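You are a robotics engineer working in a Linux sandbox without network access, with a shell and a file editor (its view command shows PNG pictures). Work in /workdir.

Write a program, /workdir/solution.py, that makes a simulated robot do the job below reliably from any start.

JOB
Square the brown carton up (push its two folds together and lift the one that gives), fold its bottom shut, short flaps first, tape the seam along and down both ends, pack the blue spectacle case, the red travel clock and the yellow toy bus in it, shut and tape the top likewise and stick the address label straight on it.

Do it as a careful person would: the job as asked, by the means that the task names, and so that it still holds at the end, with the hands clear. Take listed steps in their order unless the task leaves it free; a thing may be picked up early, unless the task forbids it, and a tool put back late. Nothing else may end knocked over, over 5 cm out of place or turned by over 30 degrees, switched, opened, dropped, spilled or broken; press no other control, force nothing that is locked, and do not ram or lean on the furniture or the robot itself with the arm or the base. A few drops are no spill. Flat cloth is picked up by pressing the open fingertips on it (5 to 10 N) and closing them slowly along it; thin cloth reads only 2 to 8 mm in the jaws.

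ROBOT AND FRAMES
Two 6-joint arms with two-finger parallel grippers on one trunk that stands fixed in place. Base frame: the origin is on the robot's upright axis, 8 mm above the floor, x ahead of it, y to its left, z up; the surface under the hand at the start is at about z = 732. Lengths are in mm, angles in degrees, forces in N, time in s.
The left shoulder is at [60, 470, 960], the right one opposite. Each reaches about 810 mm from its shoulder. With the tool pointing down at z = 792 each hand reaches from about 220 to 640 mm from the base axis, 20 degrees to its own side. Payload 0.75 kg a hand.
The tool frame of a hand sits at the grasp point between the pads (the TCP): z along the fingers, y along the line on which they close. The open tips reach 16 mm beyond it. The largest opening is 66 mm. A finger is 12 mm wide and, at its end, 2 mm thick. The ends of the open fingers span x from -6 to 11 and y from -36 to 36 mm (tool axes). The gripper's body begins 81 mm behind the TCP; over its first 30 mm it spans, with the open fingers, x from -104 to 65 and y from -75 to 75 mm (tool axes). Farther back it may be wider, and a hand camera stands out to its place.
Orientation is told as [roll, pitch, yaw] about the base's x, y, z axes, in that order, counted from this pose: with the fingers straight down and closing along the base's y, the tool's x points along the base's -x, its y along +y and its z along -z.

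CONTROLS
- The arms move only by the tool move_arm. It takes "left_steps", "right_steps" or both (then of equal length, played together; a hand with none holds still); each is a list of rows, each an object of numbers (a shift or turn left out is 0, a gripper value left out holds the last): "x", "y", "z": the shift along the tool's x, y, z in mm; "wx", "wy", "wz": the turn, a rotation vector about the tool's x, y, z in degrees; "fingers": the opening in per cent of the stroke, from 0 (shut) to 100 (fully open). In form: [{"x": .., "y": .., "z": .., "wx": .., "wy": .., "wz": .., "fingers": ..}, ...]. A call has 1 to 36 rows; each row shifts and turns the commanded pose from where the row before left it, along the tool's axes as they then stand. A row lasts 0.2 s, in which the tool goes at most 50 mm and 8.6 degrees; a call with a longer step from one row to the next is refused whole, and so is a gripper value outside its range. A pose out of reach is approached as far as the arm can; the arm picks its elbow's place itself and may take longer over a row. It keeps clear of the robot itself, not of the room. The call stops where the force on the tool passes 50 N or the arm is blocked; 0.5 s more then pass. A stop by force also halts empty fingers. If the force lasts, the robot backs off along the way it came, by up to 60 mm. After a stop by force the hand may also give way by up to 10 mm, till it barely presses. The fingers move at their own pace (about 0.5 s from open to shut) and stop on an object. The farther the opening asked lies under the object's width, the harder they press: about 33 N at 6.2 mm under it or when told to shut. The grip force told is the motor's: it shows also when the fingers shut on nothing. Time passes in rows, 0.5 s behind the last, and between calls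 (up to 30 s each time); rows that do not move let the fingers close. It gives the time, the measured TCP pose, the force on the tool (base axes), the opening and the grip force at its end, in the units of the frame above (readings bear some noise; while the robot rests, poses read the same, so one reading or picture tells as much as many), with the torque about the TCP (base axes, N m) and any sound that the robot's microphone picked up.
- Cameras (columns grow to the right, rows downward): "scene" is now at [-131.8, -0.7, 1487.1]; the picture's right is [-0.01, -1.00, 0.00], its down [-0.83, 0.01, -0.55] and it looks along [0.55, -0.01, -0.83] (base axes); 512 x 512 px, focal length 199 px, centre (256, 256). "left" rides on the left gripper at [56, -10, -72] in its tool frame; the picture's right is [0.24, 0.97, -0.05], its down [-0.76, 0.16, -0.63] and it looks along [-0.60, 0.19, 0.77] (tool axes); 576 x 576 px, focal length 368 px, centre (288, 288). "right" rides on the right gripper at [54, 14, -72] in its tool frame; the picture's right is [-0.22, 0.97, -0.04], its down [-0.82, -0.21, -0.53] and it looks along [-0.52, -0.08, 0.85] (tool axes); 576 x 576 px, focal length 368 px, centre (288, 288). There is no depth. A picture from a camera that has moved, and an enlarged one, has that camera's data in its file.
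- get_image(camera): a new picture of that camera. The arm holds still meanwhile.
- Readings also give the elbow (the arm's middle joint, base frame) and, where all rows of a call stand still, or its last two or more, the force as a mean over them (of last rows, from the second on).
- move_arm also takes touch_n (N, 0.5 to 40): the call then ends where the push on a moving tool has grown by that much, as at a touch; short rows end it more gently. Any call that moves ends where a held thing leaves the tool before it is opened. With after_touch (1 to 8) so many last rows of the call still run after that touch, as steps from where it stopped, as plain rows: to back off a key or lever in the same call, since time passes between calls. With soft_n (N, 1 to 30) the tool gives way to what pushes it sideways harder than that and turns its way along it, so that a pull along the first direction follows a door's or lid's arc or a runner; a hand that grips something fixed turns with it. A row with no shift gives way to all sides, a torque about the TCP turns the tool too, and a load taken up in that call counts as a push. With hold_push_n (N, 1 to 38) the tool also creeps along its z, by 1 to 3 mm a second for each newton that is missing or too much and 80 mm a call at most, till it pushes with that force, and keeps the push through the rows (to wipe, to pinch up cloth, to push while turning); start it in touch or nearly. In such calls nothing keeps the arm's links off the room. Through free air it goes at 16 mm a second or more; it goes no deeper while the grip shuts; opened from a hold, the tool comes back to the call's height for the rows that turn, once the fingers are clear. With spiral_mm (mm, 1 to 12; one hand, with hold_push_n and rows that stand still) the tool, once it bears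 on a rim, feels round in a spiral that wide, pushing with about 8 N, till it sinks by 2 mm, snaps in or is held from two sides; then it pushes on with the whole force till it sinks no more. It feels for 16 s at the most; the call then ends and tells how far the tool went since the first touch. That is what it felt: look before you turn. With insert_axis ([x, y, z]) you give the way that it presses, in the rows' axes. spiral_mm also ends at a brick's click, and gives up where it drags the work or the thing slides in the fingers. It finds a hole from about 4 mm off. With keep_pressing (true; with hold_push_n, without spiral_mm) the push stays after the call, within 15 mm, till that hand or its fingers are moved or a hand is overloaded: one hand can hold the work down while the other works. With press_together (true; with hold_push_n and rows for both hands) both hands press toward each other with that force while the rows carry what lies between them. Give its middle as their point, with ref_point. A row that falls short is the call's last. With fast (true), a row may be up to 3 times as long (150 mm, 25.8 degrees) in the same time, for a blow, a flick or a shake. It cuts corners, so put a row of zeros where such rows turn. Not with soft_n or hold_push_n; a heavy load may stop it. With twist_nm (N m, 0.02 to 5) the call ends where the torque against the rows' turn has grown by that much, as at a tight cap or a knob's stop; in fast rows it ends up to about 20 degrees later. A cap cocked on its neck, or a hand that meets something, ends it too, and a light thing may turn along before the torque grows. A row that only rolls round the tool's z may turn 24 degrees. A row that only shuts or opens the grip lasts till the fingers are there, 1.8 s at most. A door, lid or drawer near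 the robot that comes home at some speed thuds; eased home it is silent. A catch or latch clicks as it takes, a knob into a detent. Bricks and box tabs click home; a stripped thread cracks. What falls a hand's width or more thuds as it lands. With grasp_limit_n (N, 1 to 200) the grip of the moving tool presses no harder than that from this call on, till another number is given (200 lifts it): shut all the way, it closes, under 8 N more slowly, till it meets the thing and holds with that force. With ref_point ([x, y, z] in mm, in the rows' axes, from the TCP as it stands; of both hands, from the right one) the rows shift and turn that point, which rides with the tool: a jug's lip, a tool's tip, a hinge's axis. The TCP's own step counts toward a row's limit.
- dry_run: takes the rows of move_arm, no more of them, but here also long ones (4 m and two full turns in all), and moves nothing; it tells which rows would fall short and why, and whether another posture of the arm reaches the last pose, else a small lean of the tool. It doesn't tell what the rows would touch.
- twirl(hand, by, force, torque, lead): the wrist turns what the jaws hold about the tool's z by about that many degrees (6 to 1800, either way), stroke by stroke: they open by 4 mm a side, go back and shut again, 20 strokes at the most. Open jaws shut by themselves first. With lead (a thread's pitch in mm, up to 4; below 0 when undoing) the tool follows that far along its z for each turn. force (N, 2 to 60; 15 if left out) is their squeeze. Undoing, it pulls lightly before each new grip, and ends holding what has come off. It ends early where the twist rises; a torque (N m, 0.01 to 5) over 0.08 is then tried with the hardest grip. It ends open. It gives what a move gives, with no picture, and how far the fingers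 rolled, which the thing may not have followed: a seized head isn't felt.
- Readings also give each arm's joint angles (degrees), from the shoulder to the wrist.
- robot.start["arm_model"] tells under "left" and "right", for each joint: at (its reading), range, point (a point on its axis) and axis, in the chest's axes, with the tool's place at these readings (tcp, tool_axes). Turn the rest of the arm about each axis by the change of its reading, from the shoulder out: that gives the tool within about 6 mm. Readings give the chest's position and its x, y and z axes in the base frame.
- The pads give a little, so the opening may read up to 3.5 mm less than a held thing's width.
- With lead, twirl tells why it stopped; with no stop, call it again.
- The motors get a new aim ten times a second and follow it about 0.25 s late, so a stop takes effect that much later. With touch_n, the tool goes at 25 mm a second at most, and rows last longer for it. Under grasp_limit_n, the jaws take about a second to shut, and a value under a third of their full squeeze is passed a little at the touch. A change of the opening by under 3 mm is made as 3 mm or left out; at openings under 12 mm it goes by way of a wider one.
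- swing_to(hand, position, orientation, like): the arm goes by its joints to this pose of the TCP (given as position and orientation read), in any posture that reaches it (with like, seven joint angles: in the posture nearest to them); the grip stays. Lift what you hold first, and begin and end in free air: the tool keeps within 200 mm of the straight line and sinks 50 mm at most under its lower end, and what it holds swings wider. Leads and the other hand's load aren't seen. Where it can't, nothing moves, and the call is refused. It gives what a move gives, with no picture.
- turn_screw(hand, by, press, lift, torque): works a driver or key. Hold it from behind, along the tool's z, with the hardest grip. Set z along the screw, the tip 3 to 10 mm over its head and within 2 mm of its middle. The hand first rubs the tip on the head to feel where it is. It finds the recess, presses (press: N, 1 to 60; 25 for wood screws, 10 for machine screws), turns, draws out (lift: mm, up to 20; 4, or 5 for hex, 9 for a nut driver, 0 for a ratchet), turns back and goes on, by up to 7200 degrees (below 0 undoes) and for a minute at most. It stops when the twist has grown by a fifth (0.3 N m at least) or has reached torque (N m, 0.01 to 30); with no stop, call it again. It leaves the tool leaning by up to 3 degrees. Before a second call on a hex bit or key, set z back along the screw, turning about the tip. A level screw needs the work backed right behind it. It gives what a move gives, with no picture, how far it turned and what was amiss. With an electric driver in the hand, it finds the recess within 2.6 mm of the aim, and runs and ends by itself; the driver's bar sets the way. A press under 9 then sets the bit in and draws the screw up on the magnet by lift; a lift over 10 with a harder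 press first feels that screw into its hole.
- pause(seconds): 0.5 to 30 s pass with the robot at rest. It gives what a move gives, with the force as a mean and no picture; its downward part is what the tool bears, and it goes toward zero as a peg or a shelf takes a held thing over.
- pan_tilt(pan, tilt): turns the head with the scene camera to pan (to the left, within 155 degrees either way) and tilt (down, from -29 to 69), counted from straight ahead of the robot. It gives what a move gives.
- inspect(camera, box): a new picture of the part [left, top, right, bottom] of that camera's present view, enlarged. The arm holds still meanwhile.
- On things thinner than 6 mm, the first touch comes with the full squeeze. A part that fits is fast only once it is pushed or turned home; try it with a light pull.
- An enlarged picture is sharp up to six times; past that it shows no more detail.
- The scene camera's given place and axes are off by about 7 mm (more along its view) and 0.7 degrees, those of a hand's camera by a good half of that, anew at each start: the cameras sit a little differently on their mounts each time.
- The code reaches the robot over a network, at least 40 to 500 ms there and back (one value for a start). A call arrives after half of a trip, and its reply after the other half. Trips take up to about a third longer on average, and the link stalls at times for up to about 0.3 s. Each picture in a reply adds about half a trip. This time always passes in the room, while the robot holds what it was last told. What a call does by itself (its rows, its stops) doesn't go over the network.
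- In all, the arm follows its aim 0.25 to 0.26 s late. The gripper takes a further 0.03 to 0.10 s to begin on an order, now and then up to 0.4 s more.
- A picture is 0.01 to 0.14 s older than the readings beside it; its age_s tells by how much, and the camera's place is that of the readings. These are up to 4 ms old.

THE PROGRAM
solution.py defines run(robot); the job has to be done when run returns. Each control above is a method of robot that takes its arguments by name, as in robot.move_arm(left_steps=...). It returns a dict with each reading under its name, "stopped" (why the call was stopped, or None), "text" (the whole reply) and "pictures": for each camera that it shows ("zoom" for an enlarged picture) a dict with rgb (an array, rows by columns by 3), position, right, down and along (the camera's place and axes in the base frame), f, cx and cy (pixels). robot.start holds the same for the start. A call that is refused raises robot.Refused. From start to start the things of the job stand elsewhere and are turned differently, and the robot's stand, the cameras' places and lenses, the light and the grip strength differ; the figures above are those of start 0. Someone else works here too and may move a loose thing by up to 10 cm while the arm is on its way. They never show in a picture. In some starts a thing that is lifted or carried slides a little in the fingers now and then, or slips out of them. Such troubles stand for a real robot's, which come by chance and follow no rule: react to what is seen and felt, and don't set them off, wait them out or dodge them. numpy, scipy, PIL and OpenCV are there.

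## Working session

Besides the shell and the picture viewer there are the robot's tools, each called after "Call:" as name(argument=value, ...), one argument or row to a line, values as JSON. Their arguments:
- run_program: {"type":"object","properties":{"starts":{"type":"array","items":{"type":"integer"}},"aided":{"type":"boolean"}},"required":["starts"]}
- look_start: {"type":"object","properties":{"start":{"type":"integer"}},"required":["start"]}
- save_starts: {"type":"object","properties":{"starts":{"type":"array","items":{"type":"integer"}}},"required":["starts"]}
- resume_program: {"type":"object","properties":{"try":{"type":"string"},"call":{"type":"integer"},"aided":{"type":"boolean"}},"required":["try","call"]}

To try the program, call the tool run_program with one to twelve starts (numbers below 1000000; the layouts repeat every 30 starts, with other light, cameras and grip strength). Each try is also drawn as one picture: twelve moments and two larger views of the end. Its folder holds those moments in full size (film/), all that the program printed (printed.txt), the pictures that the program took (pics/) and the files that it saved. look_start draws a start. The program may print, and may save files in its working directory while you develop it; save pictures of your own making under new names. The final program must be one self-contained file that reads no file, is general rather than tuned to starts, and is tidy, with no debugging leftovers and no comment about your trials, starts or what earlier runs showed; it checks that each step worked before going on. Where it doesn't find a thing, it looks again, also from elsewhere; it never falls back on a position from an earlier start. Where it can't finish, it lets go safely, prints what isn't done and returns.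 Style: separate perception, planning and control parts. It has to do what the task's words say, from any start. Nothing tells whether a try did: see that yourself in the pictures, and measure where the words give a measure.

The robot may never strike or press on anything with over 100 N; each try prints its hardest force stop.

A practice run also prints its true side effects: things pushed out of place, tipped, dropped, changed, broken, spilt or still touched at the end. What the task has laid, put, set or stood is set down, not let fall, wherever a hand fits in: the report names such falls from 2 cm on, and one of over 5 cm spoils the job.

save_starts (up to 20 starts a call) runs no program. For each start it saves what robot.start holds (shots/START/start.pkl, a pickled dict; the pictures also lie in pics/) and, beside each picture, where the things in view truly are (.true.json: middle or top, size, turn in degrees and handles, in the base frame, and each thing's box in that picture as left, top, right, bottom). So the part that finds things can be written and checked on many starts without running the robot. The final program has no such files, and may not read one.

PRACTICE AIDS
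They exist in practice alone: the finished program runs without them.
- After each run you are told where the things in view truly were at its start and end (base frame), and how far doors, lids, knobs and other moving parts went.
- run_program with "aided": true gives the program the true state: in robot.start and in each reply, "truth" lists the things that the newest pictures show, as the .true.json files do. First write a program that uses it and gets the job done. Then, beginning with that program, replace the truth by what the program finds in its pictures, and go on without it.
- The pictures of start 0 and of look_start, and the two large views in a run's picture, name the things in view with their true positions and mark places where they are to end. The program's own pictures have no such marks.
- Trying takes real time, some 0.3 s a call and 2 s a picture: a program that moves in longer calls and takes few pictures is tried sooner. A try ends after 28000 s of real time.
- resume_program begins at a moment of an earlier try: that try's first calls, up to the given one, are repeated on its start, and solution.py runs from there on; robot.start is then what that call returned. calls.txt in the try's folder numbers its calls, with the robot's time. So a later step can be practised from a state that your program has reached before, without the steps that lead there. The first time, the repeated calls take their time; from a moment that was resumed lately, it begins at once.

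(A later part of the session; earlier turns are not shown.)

View /workdir/tmp/m.png

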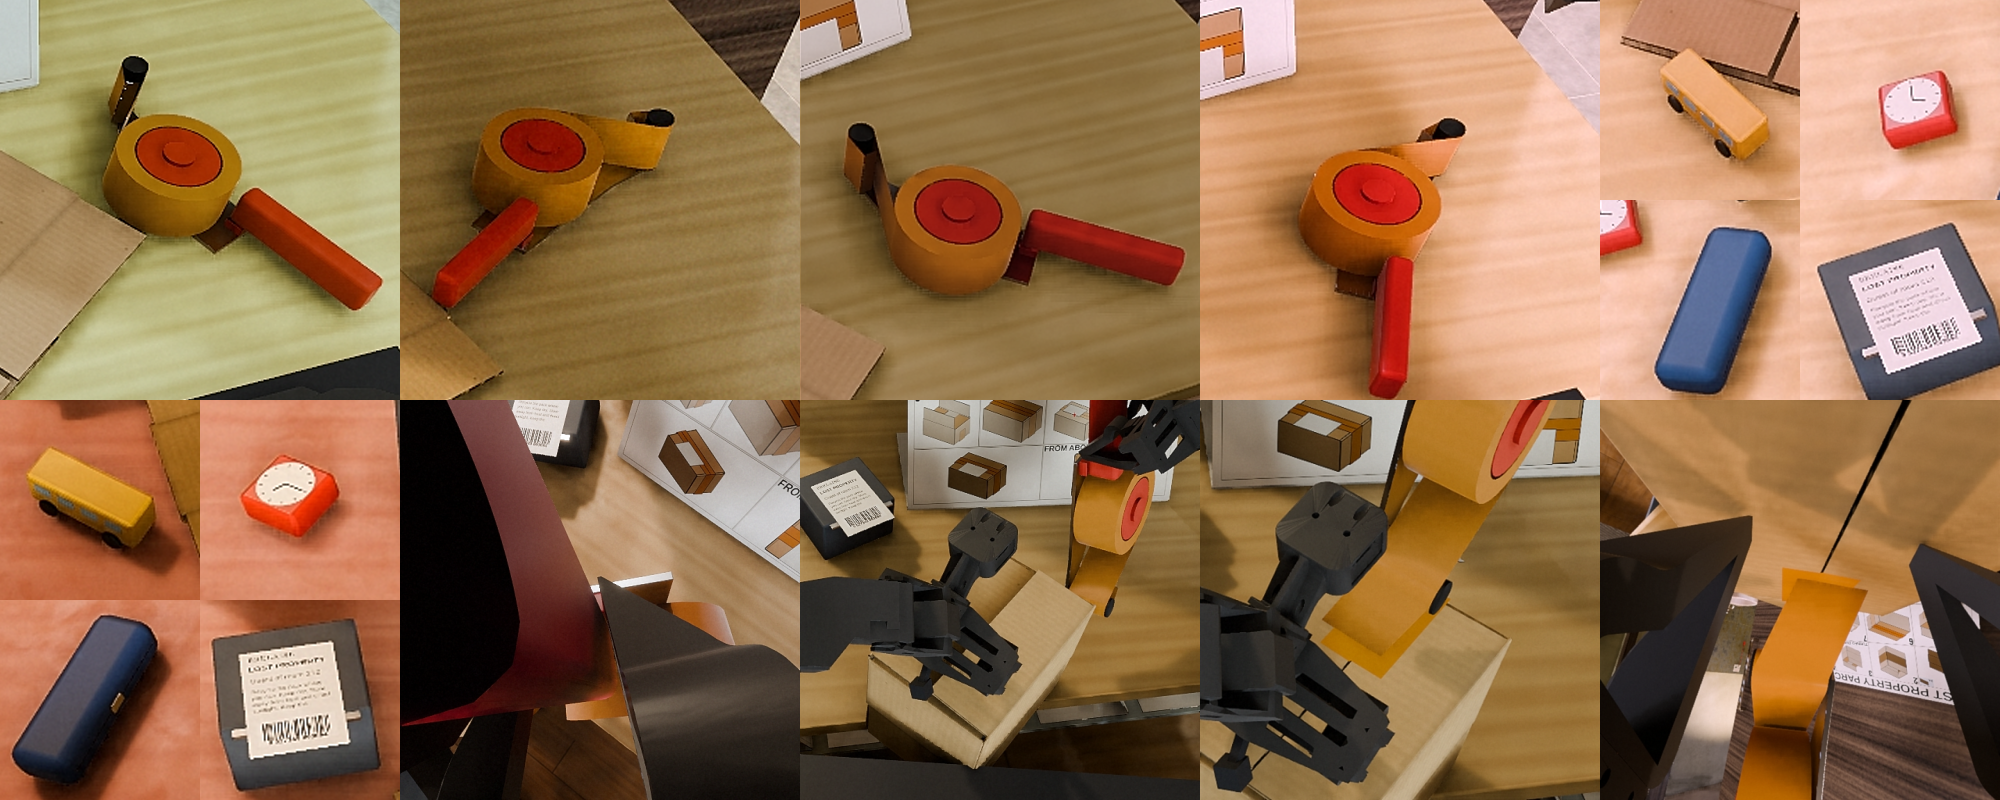

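```bash
cd /workdir; cat > src/d_match.py <<'EOF'
# ======================================================================================
# Perception: matching drawn edges to a picture
# ======================================================================================

class Lines(namedtuple('Lines', 'points along')):
    """Short pieces of edges in space: their middles, and their directions times their lengths."""

    @classmethod
    def between(cls, starts, ends, spacing):
        starts, spans = np.asarray(starts, float), np.asarray(ends, float) - starts
        counts = np.maximum(np.round(np.linalg.norm(spans, axis=1) / spacing), 1).astype(int)
        edge = np.repeat(np.arange(len(counts)), counts)
        index = np.arange(len(edge)) - np.repeat(np.cumsum(counts) - counts, counts)
        along = spans[edge] / counts[edge, None]
        return cls(starts[edge] + (index[:, None] + 0.5) * along, along)

    @classmethod
    def joined(cls, parts):
        return cls(*map(np.vstack, zip(*parts)))

    def where(self, keep):
        return Lines(self.points[keep], self.along[keep])


def silhouettes(picture, solids, spacing):
    """The outlines of convex solids, of which each hides those after it."""
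    parts, nearer = [], []
    for corners in solids:
        pixels = picture.project(corners)
        order = cv2.convexHull(pixels.astype(np.float32), returnPoints=False).ravel()
        lines = Lines.between(corners[order], corners[np.roll(order, -1)], spacing)
        for ring in nearer:
            side, offset = np.roll(ring, -1, 0) - ring, picture.project(lines.points)[:, None] - ring
            cross = side[:, 0] * offset[..., 1] - side[:, 1] * offset[..., 0]
            lines = lines.where((cross > 0).any(1) & (cross < 0).any(1))
        parts.append(lines)
        nearer.append(pixels[order])
    return Lines.joined(parts)


class Edges:
    """How well a picture shows an edge, for each pixel and each of eight directions, at three blurs."""

    BLURS = (5.0, 2.2, 0.8)     # mm
    CHANCE = 0.2                # what plain surfaces score

    def __init__(self, picture, near):
        self.picture, self.scale = picture, picture.scale(near)
        level = np.log(cv2.GaussianBlur(picture.rgb.astype(np.float32), (0, 0), 0.9) + 30)
        grey = level.mean(2, keepdims=True)
        level = grey + 1.6 * (level - grey)
        gx, gy = (cv2.Scharr(level, -1, *order) / 32 for order in ((1, 0), (0, 1)))
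        xx, xy, yy = (gx * gx).mean(2), (gx * gy).mean(2), (gy * gy).mean(2)
        change = [np.sqrt(np.maximum(cos(a) ** 2 * xx + sin(2 * a) * xy + sin(a) ** 2 * yy, 0))
                  for a in np.arange(8) * 22.5]
        across = [np.maximum(change[(k + 4) % 8] - change[k], 0).astype(np.float32) for k in range(8)]
        self.strength = [value / (value + 0.03) for value in across]
        self.unseen = np.zeros(grey.shape[:2], bool)
        self.unseen[[0, -1]] = self.unseen[:, [0, -1]] = True
        self._maps = {}
        self.ignore(picture.hidden)

    def ignore(self, mask):
        self.unseen |= mask
        self._maps.clear()

    def _map(self, level):
        if level not in self._maps:
            blur = max(self.BLURS[level] * self.scale, 0.5)
            disc = cv2.getStructuringElement(cv2.MORPH_ELLIPSE, (2 * int(0.8 * blur) + 1,) * 2)
            maps = []
            for value in self.strength:
                value = cv2.GaussianBlur(np.where(self.unseen, np.float32(0), value), (0, 0), min(blur, 1.0))
                value = cv2.GaussianBlur(cv2.dilate(value, disc), (0, 0), 0.7 * blur) if level < 2 else value
                maps.append(np.where(self.unseen, np.float32(0), value - self.CHANCE))
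            self._maps[level] = np.vstack(maps)
        return self._maps[level]

    def read(self, lines, level, shifts=None):
        """Each piece's score (for each shift in space, if any are given) and its length as seen, in mm."""
        pixels = self.picture.project(lines.points)
        along = self.picture.project(lines.points + lines.along) - pixels
        direction = np.round(np.arctan2(along[:, 1], along[:, 0]) * 8 / np.pi) % 8
        if shifts is not None:
            pixels = self.picture.project(lines.points + shifts[:, None])
        rows, columns = self.unseen.shape
        pixels = np.clip(pixels, 0, (columns - 1, rows - 1))
        pixels[..., 1] += rows * direction
        return sample(self._map(level), pixels), np.linalg.norm(along, axis=1) / self.scale

    def total(self, lines, level, shifts=None):
        values, lengths = self.read(lines, level, shifts)
        return values @ lengths

    def mean(self, lines, level, shifts=None):
        values, lengths = self.read(lines, level, shifts)
        return values @ lengths / max(lengths.sum(), 1.0)

    def quality(self, lines):
        """The mean score of the pieces that are in view, and their length."""
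        pixels = self.picture.project(lines.points)
        values, lengths = self.read(lines.where(sample(self.unseen, pixels) < 0.5), 1)
        return float(values @ lengths / max(lengths.sum(), 1.0)), float(lengths.sum())


def climb(score, start, strides, levels=(0, 1, 2)):
    """Raise score(values, level) by ever shorter strides, on ever sharper edges."""
    values = np.array(start, float)
    for level in levels:
        best = score(values, level)
        for share in ((1.0, 0.5), (0.5, 0.25), (0.25, 0.1))[level]:
            for _ in range(8):
                before = best
                for move in np.diag(share * np.asarray(strides, float))[np.nonzero(strides)]:
                    for trial in (values + move, values - move):
                        value = score(trial, level)
                        if value > best:
                            best, values = value, trial
                            break
                if best == before:
                    break
    return values, best


class Colours:
    """Soft masks of red, blue, pale and dark, judged against the picture's own table and light."""

    def __init__(self, picture):
        level = np.log(cv2.GaussianBlur(picture.rgb.astype(np.float32), (0, 0), 1.0) + 12)
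        red, warm = level[..., 0] - level[..., 1], level[..., 0] - level[..., 2]
        bright = level.max(2)
        table = ~picture.hidden & (bright > np.median(bright[~picture.hidden]) - 0.3)
        table &= warm > np.percentile(warm[table], 30)
        self.red = np.clip((red - np.median(red[table]) - 0.15) / 0.35, 0, 1)
        self.blue = np.clip((-warm - 0.05) / 0.4, 0, 1)
        self.dark = np.clip((np.median(bright[table]) - bright - 0.2) / 0.5, 0, 1)
        self.pale = np.clip(2 - 2.5 * np.abs(warm) / max(np.median(warm[table]), 0.5), 0, 1) * (1 - self.dark)


EOF
cat > src/e_things.py <<'EOF'
# ======================================================================================
# Perception: the rigid things on the table
# ======================================================================================

def rounded_block(low, high, radius):
    octant = np.array([unit(v) for v in itertools.product((0, 1), repeat=3) if any(v)])
    signs = box_corners((-1, -1, -1), (1, 1, 1))
    inner = box_corners(np.add(low, radius), np.subtract(high, radius))
    return (inner[:, None] + radius * signs[:, None] * octant).reshape(-1, 3)


def drum(x, y, radius, *heights):
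    turn = np.arange(0, 360, 15)
    return np.vstack([np.column_stack([x + radius * cos(turn), y + radius * sin(turn), 0 * turn + z]) for z in heights])


class Kind:
    """What a thing looks like: convex solids in its own frame (origin on the table), and coloured spots."""

    def __init__(self, name, solids, spots, yaws, least, varies=False):
        self.name, self.solids, self.yaws, self.least, self.varies = name, solids, yaws, least, varies
        self.spots = {colour: np.array(points, float) for colour, points in spots.items()}
        self.low, self.high = np.vstack(solids).min(0) * (1, 1, 0), np.vstack(solids).max(0)
        self.spacing = float(np.clip(norm(self.high - self.low) / 22, 5, 30))


CASE = Kind('spectacle case', [rounded_block((-76, -27.4, 0), (76, 27.4, 36), 14)],
            {'blue': grid((-55, -20, 20, 55), (-14, 14), (34,))}, np.arange(-90, 90, 10), 0.75, varies=True)
CLOCK = Kind('travel clock', [drum(0, 0, 23.5, 26), rounded_block((-27.3, -27.3, 0), (27.3, 27.3, 26), 5)],
             {'pale': drum(0, 0, 14, 26)[::4], 'red': grid((-23, 23), (-23, 23), (24,))},
             np.arange(-45, 45, 15), 0.7, varies=True)
BUS = Kind('toy bus', [rounded_block((-50, -19.5, 5), (50, 19.5, 40), 4)], {}, np.arange(-90, 90, 10), 0.25,
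           varies=True)
ROLLER = vec(293, -31, 31)
ROLLER_RADIUS = 13.0
GUN = Kind('tape gun', [drum(184, 29, 38, 56), drum(184, 29, 53.5, 6, 55), drum(*ROLLER[:2], 12.5, 56),
                        rounded_block((0, -13, 11), (127, 13, 47), 6)],
           {'red': [(x, 0, 40) for x in (20, 60, 100)] + drum(184, 29, 25, 56)[::5].tolist()},
           np.arange(-90, 91, 6), 0.75)
LABEL_LENGTH, LABEL_WIDTH, FEEDER_HEIGHT = 114.0, 76.0, 75.0
LABEL = Kind('address label', [grid((-57, 57), (-38, 38), (FEEDER_HEIGHT,))],
             {'pale': grid((-50, -10, 15, 50), (-32, 32), (FEEDER_HEIGHT,)),
              'dark': grid((0, 40, 66), (-47, 47), (FEEDER_HEIGHT,))}, np.arange(-80, 81, 8), 0.9)
LEAFLET = Kind('leaflet', [np.array([(x, y, z) for x, z in ((0, 3), (124, 265)) for y in (-210, 210)], float)],
               {'pale': [(124 * t, y, 265 * t) for t in (0.1, 0.35, 0.6) for y in (-190, 0, 190)]},
               np.arange(-40, 41, 4), 0.7)
TABLE = Kind('table', [grid((-375, 375), (-700, 700), (0,))], {}, np.arange(-24, 25, 1), 0.15)


class Thing(namedtuple('Thing', 'kind pose stretch score')):
    """A thing as found: where it lies, and how much longer, wider and higher it is than its kind."""

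    def solids(self):
        return [self.pose.at(solid * self.stretch) for solid in self.kind.solids]

    def lines(self, picture):
        return silhouettes(picture, self.solids(), self.kind.spacing)

    @property
    def size(self):
        return (self.kind.high - self.kind.low) * self.stretch

    @property
    def box(self):
        return Box(self.pose, self.kind.low * self.stretch, self.kind.high * self.stretch)

    @property
    def middle(self):
        return self.box.corners().mean(0)


class Finder:
    """Looks for things in one picture."""

    def __init__(self, picture, near):
        self.picture, self.edges, self.colours = picture, Edges(picture, near), Colours(picture)

    def ignore(self, solids):
        self.edges.ignore(self.picture.cover(solids, 2))

    def tint(self, thing, shifts=np.zeros((1, 3))):
        shares = []
        for colour, spots in thing.kind.spots.items():
            pixels = self.picture.project(thing.pose.at(spots * thing.stretch) + shifts[:, None])
            seen = sample(self.edges.unseen, pixels) < 0.5
            values = sample(getattr(self.colours, colour), pixels) * seen
            shares.append(values.sum(-1) / np.maximum(seen.sum(-1), 0.6 * len(spots)))
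        return np.prod(shares, 0) ** (1 / len(shares)) if shares else np.zeros(len(shifts))

    def score(self, thing, level):
        return float(self.edges.mean(thing.lines(self.picture), level) + 0.7 * self.tint(thing)[0])

    def candidates(self, kind, places, count):
        """The likeliest (x, y, yaw) for a thing whose middle lies at one of some places."""
        found = []
        for yaw in kind.yaws:
            origin = places.mean(0) - rot_z(yaw) @ ((kind.low + kind.high) / 2 * (1, 1, 0))
            thing, shifts = Thing(kind, upright(*origin, yaw), np.ones(3), 0), places - places.mean(0)
            tint = self.tint(thing, shifts)
            shifts, tint = shifts[tint >= 0.6 * tint.max()], tint[tint >= 0.6 * tint.max()]
            scores = self.edges.mean(thing.lines(self.picture), 0, shifts) + 0.7 * tint
            found += [(scores[k], *(origin + shifts[k])[:2], yaw) for k in np.argsort(-scores)[:6]]
        chosen = []
        for _, *values in sorted(found, reverse=True):
            if all(np.abs(np.subtract(values, other)).max() > 15 for other in chosen):
                chosen.append(values)
        return chosen[:count]

    def find(self, kind, places, count=3):
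        """The best match for a kind of thing about some places on a level, or None."""
        def build(v, score=0.0):
            return Thing(kind, upright(v[0], v[1], places[0, 2], v[2]), vec(v[3], v[3], v[4]), score)

        def judge(v, level):
            return self.score(build(v), level) - 3 * ((v[3] - 1) ** 2 + (v[4] - 1) ** 2)

        turn = 0.5 * (kind.yaws[1] - kind.yaws[0])
        strides = (4, 4, turn, 0.05 * kind.varies, 0.08 * kind.varies)
        fits = [climb(judge, (*start, 1, 1), strides) for start in self.candidates(kind, places, count)]
        values, score = max(fits, key=lambda fit: fit[1])
        return build(values, score) if score >= kind.least else None


def area(middle, reach_x, reach_y, step):
    return grid(steps(reach_x, step), steps(reach_y, step), (0,)) + middle


EOF
python3 - <<'EOF'
s=open('/workdir/src/c_picture.py').read()
s=s.replace("self.rgb, self.camera, self.focal, self.centre = rgb, camera, focal, centre\n","self.rgb, self.camera, self.focal, self.centre = rgb, camera, focal, centre\n        self.hidden = None\n")
s=s.replace("image.astype(np.float32), padded","np.asarray(image, np.float32), padded")
open('/workdir/src/c_picture.py','w').write(s)
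EOF
cat > dev/t_survey.py <<'EOF'
import sys,time; sys.path.insert(0,'/workdir/dev')
from lib import *
def draw(im,p,lines,col=(0,255,0),k=1):
    for a,b in zip(p.project(lines.points-lines.along*.3),p.project(lines.points+lines.along*.3)): cv2.line(im,tuple(np.round(((a+.5)*k-.5)*8).astype(int)),tuple(np.round(((b+.5)*k-.5)*8).astype(int)),col,1,cv2.LINE_AA,3)
if __name__=='__main__':
  ims=[]
  for s in (1,4,6,9,12,15,20,21,23,27):
    T=layout(s); z=T['brown carton']['foot_top_z'][0]; e=errors47(s); t=time.time()
    P=[load_pic(f,e) for f in sorted(glob.glob(f'runs/047_start{s}/p00[6-9]*.png'))]
    F=Finder(P[0],vec(450,-200,z)); o={}; im=P[0].rgb.copy()
    o['table']=F.find(TABLE,area((560,-200,z),130,300,8))
    o['parcel leaflet']=F.find(LEAFLET,area((660,-320,z),160,300,8))
    o['red tape gun']=Finder(P[3],vec(440,-600,z)).find(GUN,area((450,-600,z),220,230,6))
    F=Finder(P[1],vec(450,110,z))
    for n,k in (('address label',LABEL),('blue spectacle case',CASE),('red travel clock',CLOCK),('yellow toy bus',BUS)):
        o[n]=th=F.find(k,area((440,110,z),230,320,5))
        if th: F.ignore(th.solids() if k is not LABEL else [th.pose.at(box_corners((-35,-60,0),(85,60,75)))])
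    print(s,'%.1fs'%(time.time()-t),end=' ')
    for n,th in o.items():
        if th is None: print(n,'NONE',end=' | '); continue
        draw(im,P[0],th.lines(P[0]))
        if n in T: print(n.split()[-1][:4],'%.2f'%th.score,*f0((th.middle-T[n]['centre'])[:2]),'%.0f'%wrap(th.pose.yaw-T[n]['yaw'],90),*(['s',*f0(th.size-T[n]['size'])] if th.kind.varies else []),end=' | ')
        else: print(n.split()[-1][:4],'%.2f'%th.score,end=' | ')
    print(); ims.append(im[90:400])
  montage(ims,4)
EOF
python3 dev/t_survey.py
```

```text
1 3.3s tabl 0.15 | leaf 1.10 | gun 1.25 3 5 -2 | labe 1.15 -6 3 1 | case 1.32 -9 2 0 s 1 1 2 | cloc 1.22 -9 2 2 s 0 0 2 | bus 0.37 289 -203 -12 s -4 -4 3 | 
4 3.1s table NONE | leaf 1.15 | gun 1.19 -1 5 -1 | labe 1.24 -2 -1 0 | case 0.93 -5 -17 -1 s -10 -3 1 | cloc 1.28 -1 -1 0 s 0 0 -2 | bus 0.42 2 0 -0 s -4 -5 -6 | 
6 3.0s tabl 0.33 | leaf 1.17 | gun 1.19 | labe 1.18 4 -4 0 | case 1.21 3 -4 -0 s 2 0 0 | cloc 1.19 7 -2 -3 s 0 0 0 | bus 0.55 -186 -71 -27 s 9 1 0 | Traceback (most recent call last):
  File "/workdir/dev/t_survey.py", line 8, in <module>
    T=layout(s); z=T['brown carton']['foot_top_z'][0]; e=errors47(s); t=time.time()
                                                         ~~~~~~~~^^^
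  File "/workdir/dev/lib.py", line 31, in errors47
    def errors47(s): return np.array(eval(open(f'/workdir/runs/047_start{s}/log.txt').read().split('\n')[-2]))
                                     ~~~~^^^^^^^^^^^^^^^^^^^^^^^^^^^^^^^^^^^^^^^^^^^^^^^^^^^^^^^^^^^^^^^^^^^^
  File "<string>", line 1
    #26 REFUSED swing_to it found no way there; nothing moved
SyntaxError: invalid syntax
```

```bash
cd /workdir && ls && ls src dev && wc -l src/*.py
```

```text
dev
pics
runs
shots
solution.py
src
start0
tmp
dev:
base.py
calfit.py
calfit2.py
caltest.py
design.py
e1.py
e10.py
e11.py
e12.py
e13.py
e14.py
e15.py
e16.py
e17.py
e18.py
e19.py
e2.py
e20.py
e21.py
e22.py
e23.py
e24.py
e3.py
e30.py
e31.py
e4.py
e5.py
e6.py
e7.py
e8.py
e9.py
fake.py
fing.py
ident.py
ident2.py
ident3.py
ident4.py
kin0.py
lib.py
lib0.py
maps.py
mont.py
t_survey.py

src:
a_geom.py
b_robot.py
c_picture.py
d_match.py
e_things.py
m_control.py
z_dev.py
  133 src/a_geom.py
  136 src/b_robot.py
  170 src/c_picture.py
  139 src/d_match.py
  127 src/e_things.py
  167 src/m_control.py
   50 src/z_dev.py
  922 total
```

```bash
cd /workdir && cat src/a_geom.py src/b_robot.py
```

```text
"""Make up a flat carton, tape its bottom, pack three things, tape its top and label it.

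The file has five parts: geometry, the robot's model, perception, planning and control.
The steps of the job come last. Lengths are in mm, angles in degrees, forces in N.
"""
import functools
import itertools
import re
from collections import namedtuple

import cv2
import numpy as np
from scipy.optimize import least_squares
from scipy.spatial.transform import Rotation

# ======================================================================================
# Geometry
# ======================================================================================

EX, EY, UP = np.eye(3)


def cos(angle):
    return np.cos(np.radians(angle))


def sin(angle):
    return np.sin(np.radians(angle))


def vec(*values):
    return np.array(values, float)


def norm(v):
    return float(np.linalg.norm(v))


def unit(v):
    return np.asarray(v, float) / norm(v)


def heading(v):
    return float(np.degrees(np.arctan2(v[1], v[0])))


def wrap(angle, period=360.0):
    return (angle + period / 2) % period - period / 2


def rot_x(angle):
    c, s = cos(angle), sin(angle)
    return np.array([[1, 0, 0], [0, c, -s], [0, s, c]])


def rot_y(angle):
    c, s = cos(angle), sin(angle)
    return np.array([[c, 0, s], [0, 1, 0], [-s, 0, c]])


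def rot_z(angle):
    c, s = cos(angle), sin(angle)
    return np.array([[c, -s, 0], [s, c, 0], [0, 0, 1]])


def from_rotvec(v):
    return cv2.Rodrigues(np.radians(np.asarray(v, float)))[0]


def to_rotvec(axes):
    return Rotation.from_matrix(axes).as_rotvec(degrees=True)


class Pose(namedtuple('Pose', 'p R')):
    """A frame: its origin, and its axes as the columns of a matrix."""

    def at(self, local):
        return np.asarray(local, float) @ self.R.T + self.p

    def local(self, points):
        return (np.asarray(points, float) - self.p) @ self.R

    def __matmul__(self, other):
        return Pose(self.at(other.p), self.R @ other.R)

    def inverse(self):
        return Pose(-self.p @ self.R, self.R.T)

    def shifted(self, shift):
        return Pose(self.p + shift, self.R)

    def toward(self, other, share):
        turn = to_rotvec(self.R.T @ other.R)
        return Pose(self.p + share * (other.p - self.p), self.R @ from_rotvec(share * turn))

    def gap(self, other):
        """The distance and the angle to another pose."""
        return norm(other.p - self.p), norm(to_rotvec(self.R.T @ other.R))

    @property
    def yaw(self):
        return heading(self.R[:, 0])


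def upright(x, y, z, yaw):
    return Pose(vec(x, y, z), rot_z(yaw))


def box_corners(low, high):
    return np.array(list(itertools.product(*zip(low, high))), float)


class Box(namedtuple('Box', 'pose low high')):
    """A block, given by two opposite corners in a frame."""

    def corners(self):
        return self.pose.at(box_corners(self.low, self.high))

    def distance(self, points):
        """How far each point is from the block; negative inside it."""
        local = self.pose.local(points)
        beyond = np.maximum(self.low - local, local - self.high)
        return np.linalg.norm(np.maximum(beyond, 0), axis=-1) + np.minimum(beyond.max(-1), 0)


def standing_box(pose, length, width, height):
    return Box(pose, vec(-length / 2, -width / 2, 0), vec(length / 2, width / 2, height))


class Trouble(Exception):
    """A step of the job cannot be carried on."""


# ======================================================================================
# The robot's model
# ======================================================================================

SIDES = {'left': 1.0, 'right': -1.0}
TOOL_DOWN = np.diag([-1.0, 1.0, -1.0])
UPPER_ARM, FOREARM, HAND, CRANK = 305.9, 300.0, 199.7, 11.31
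TIP = vec(3.2, 0, 16)                               # the middle of the fingertips, in tool axes
WIDEST = 66.0
JOINT_RANGE = np.array([[-175, 175], [-104, 70], [2, 178], [-175, 175], [-105, 126], [-175, 175]], float)
STIFFNESS = vec(90, 330, 160, 62, 90, 20)           # of the joints, N m per radian
SAG = vec(0, 0.135, 0.135, 0.8, 0.5, 0)             # degrees per N m of the arm's own weight
FRICTION = vec(0.28, 0, 0, 0.15, 0.13, 0.28)        # degrees by which a joint trails ...
LOAD_FRICTION = vec(0, 0.085, 0.11, 0, 0, 0)        # ... and the same per N m of weight
ROBOT_PLATE = Box(upright(0, 0, 0, 0), vec(-300, -700, 800), vec(172, 700, 835))
HAND_BLOCKS = [((-22, -75, -113), (15, 75, -81)),   # in tool axes: rail, motor, bracket, camera
               ((-46, -30, -185), (25, 30, -105)),
               ((-125, -26, -160), (-40, 26, -91)),
               ((15, -18, -95), (65, 18, -66))]


def tool_axes(facing, lean, roll=0.0):
    """Tool axes with the fingers leaning from straight down toward a compass direction.

    With no roll the jaws close across that direction and the hand's bracket is on top."""
    return rot_z(facing) @ rot_y(-lean) @ TOOL_DOWN @ rot_z(roll)


def tip_pose(tip, axes):
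    """The tool's pose that brings the middle of the fingertips to a point."""
    return Pose(np.asarray(tip, float) - axes @ TIP, axes)


def finger_hull(width, side, length):
    """The corners of one finger's last `length` mm, in tool axes."""
    corners = []
    for back in (0.0, length):
        for x in (-1.7 - 0.39 * back, 8.2 + 0.23 * back):
            for y in (0.1 * back, 1.7 + 0.41 * back):
                corners.append((x, side * (width / 2 + y), TIP[2] - back))
    return np.array(corners)


def hand_solids(tool, width):
    """The convex pieces of a hand, each as its corners."""
    pieces = [finger_hull(width, side, 62) for side in (1, -1)]
    pieces += [box_corners((-26, side * width / 2, -81), (22, side * (width / 2 + 27), -46)) for side in (1, -1)]
    return [tool.at(piece) for piece in pieces + [box_corners(*block) for block in HAND_BLOCKS]]


def edge_points(corners, spacing=22):
    """Points along the twelve edges of a solid whose corners are ordered as a box's."""
    points = [corners]
    for a, b in itertools.combinations(range(8), 2):
        if a ^ b in (1, 2, 4):
            points.append(np.linspace(corners[a], corners[b], int(norm(corners[b] - corners[a]) / spacing) + 2)[1:-1])
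    return np.vstack(points)


@functools.lru_cache(maxsize=None)
def hand_points(width):
    """Points all over a hand, in tool axes."""
    return np.vstack([edge_points(piece) for piece in hand_solids(upright(0, 0, 0, 0), width)])


def link_box(start, end, radius):
    along = unit(end - start)
    axes = rot_z(heading(along)) @ rot_y(heading((along[2], norm(along[:2]))))
    return Box(Pose(start, axes), vec(-radius, -radius, -radius), vec(radius, radius, norm(end - start) + 0.6 * radius))


class Kinematics:
    """One arm: waist, shoulder, elbow and a three-joint wrist."""

    def __init__(self, side):
        self.side = side
        self.sense = -SIDES[side]
        self.shoulder = vec(60, 470 * SIDES[side], 960)

    def chain(self, q):
        """The tool's pose, and for each joint a point on its axis and the axis."""
        s = self.sense
        waist = rot_z(s * q[0])
        elbow = self.shoulder + waist @ rot_y(q[1] + CRANK)[:, 2] * UPPER_ARM
        forearm = waist @ rot_y(q[1] + q[2]) @ rot_z(s * q[3])
        wrist = elbow + forearm[:, 2] * FOREARM
        tool = forearm @ rot_y(q[4]) @ rot_z(s * q[5])
        points = np.array([self.shoulder, self.shoulder, elbow, wrist, wrist, wrist])
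        axes = np.array([s * UP, waist[:, 1], waist[:, 1], s * forearm[:, 2], forearm[:, 1], s * tool[:, 2]])
        return Pose(wrist + tool[:, 2] * HAND, tool), points, axes

    def forward(self, q):
        return self.chain(q)[0]

    def links(self, q):
        """Boxes round the upper arm and the forearm."""
        joints = self.chain(q)[1]
        return [link_box(joints[0], joints[2], 55), link_box(joints[2], joints[3], 36)]

    def inverse(self, pose, near=None):
        """Joint angles for a pose; the elbow comes out straight where it is out of reach."""
        s = self.sense
        w = pose.p - pose.R[:, 2] * HAND - self.shoulder
        d = np.clip(norm(w), 30, UPPER_ARM + FOREARM - 1e-3)
        waist, lean = heading(w), heading((w[2], np.hypot(w[0], w[1])))
        upper = lean - np.degrees(np.arccos((UPPER_ARM ** 2 + d * d - FOREARM ** 2) / (2 * UPPER_ARM * d)))
        fore = lean + np.degrees(np.arccos((FOREARM ** 2 + d * d - UPPER_ARM ** 2) / (2 * FOREARM * d)))
        m = (rot_z(waist) @ rot_y(fore)).T @ pose.R
        q = vec(s * waist, upper - CRANK, fore - upper + CRANK, s * heading(m[:2, 2]),
                np.degrees(np.arccos(np.clip(m[2, 2], -1, 1))), s * heading((-m[2, 0], m[2, 1])))
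        flipped = vec(*q[:3], wrap(q[3] + 180), -q[4], wrap(q[5] + 180))
        if near is not None and np.abs(flipped - near).sum() < np.abs(q - near).sum():
            return flipped
        return q

    @staticmethod
    def margin(q):
        """The degrees left to a joint's end, a straight elbow or a straight wrist."""
        to_ends = np.minimum(q - JOINT_RANGE[:, 0], JOINT_RANGE[:, 1] - q).min()
        return float(min(to_ends, q[2] - CRANK - 12, abs(q[4]) - 8))

    def lead(self, q, moving, push):
        """How far the command must lie beyond the angles q for the soft joints to get there.

        `moving` is each joint's sense of motion, `push` the force that the tips are to exert."""
        tool, points, axes = self.chain(q)

        def torque(point, force):
            return np.einsum('ij,ij->i', np.cross(point - points, force), axes) / 1000

        weight = (torque(points[2], 11.8 * UP) * vec(1, 1, 0, 0, 0, 0) + torque(points[3], 6.9 * UP)
                  + torque(tool.at((-10, 0, 80 - HAND)), 7.8 * UP))
        friction = (FRICTION + LOAD_FRICTION * np.abs(weight)) * moving
        return SAG * weight + friction + np.degrees(torque(tool.at(TIP), push) / STIFFNESS)
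```

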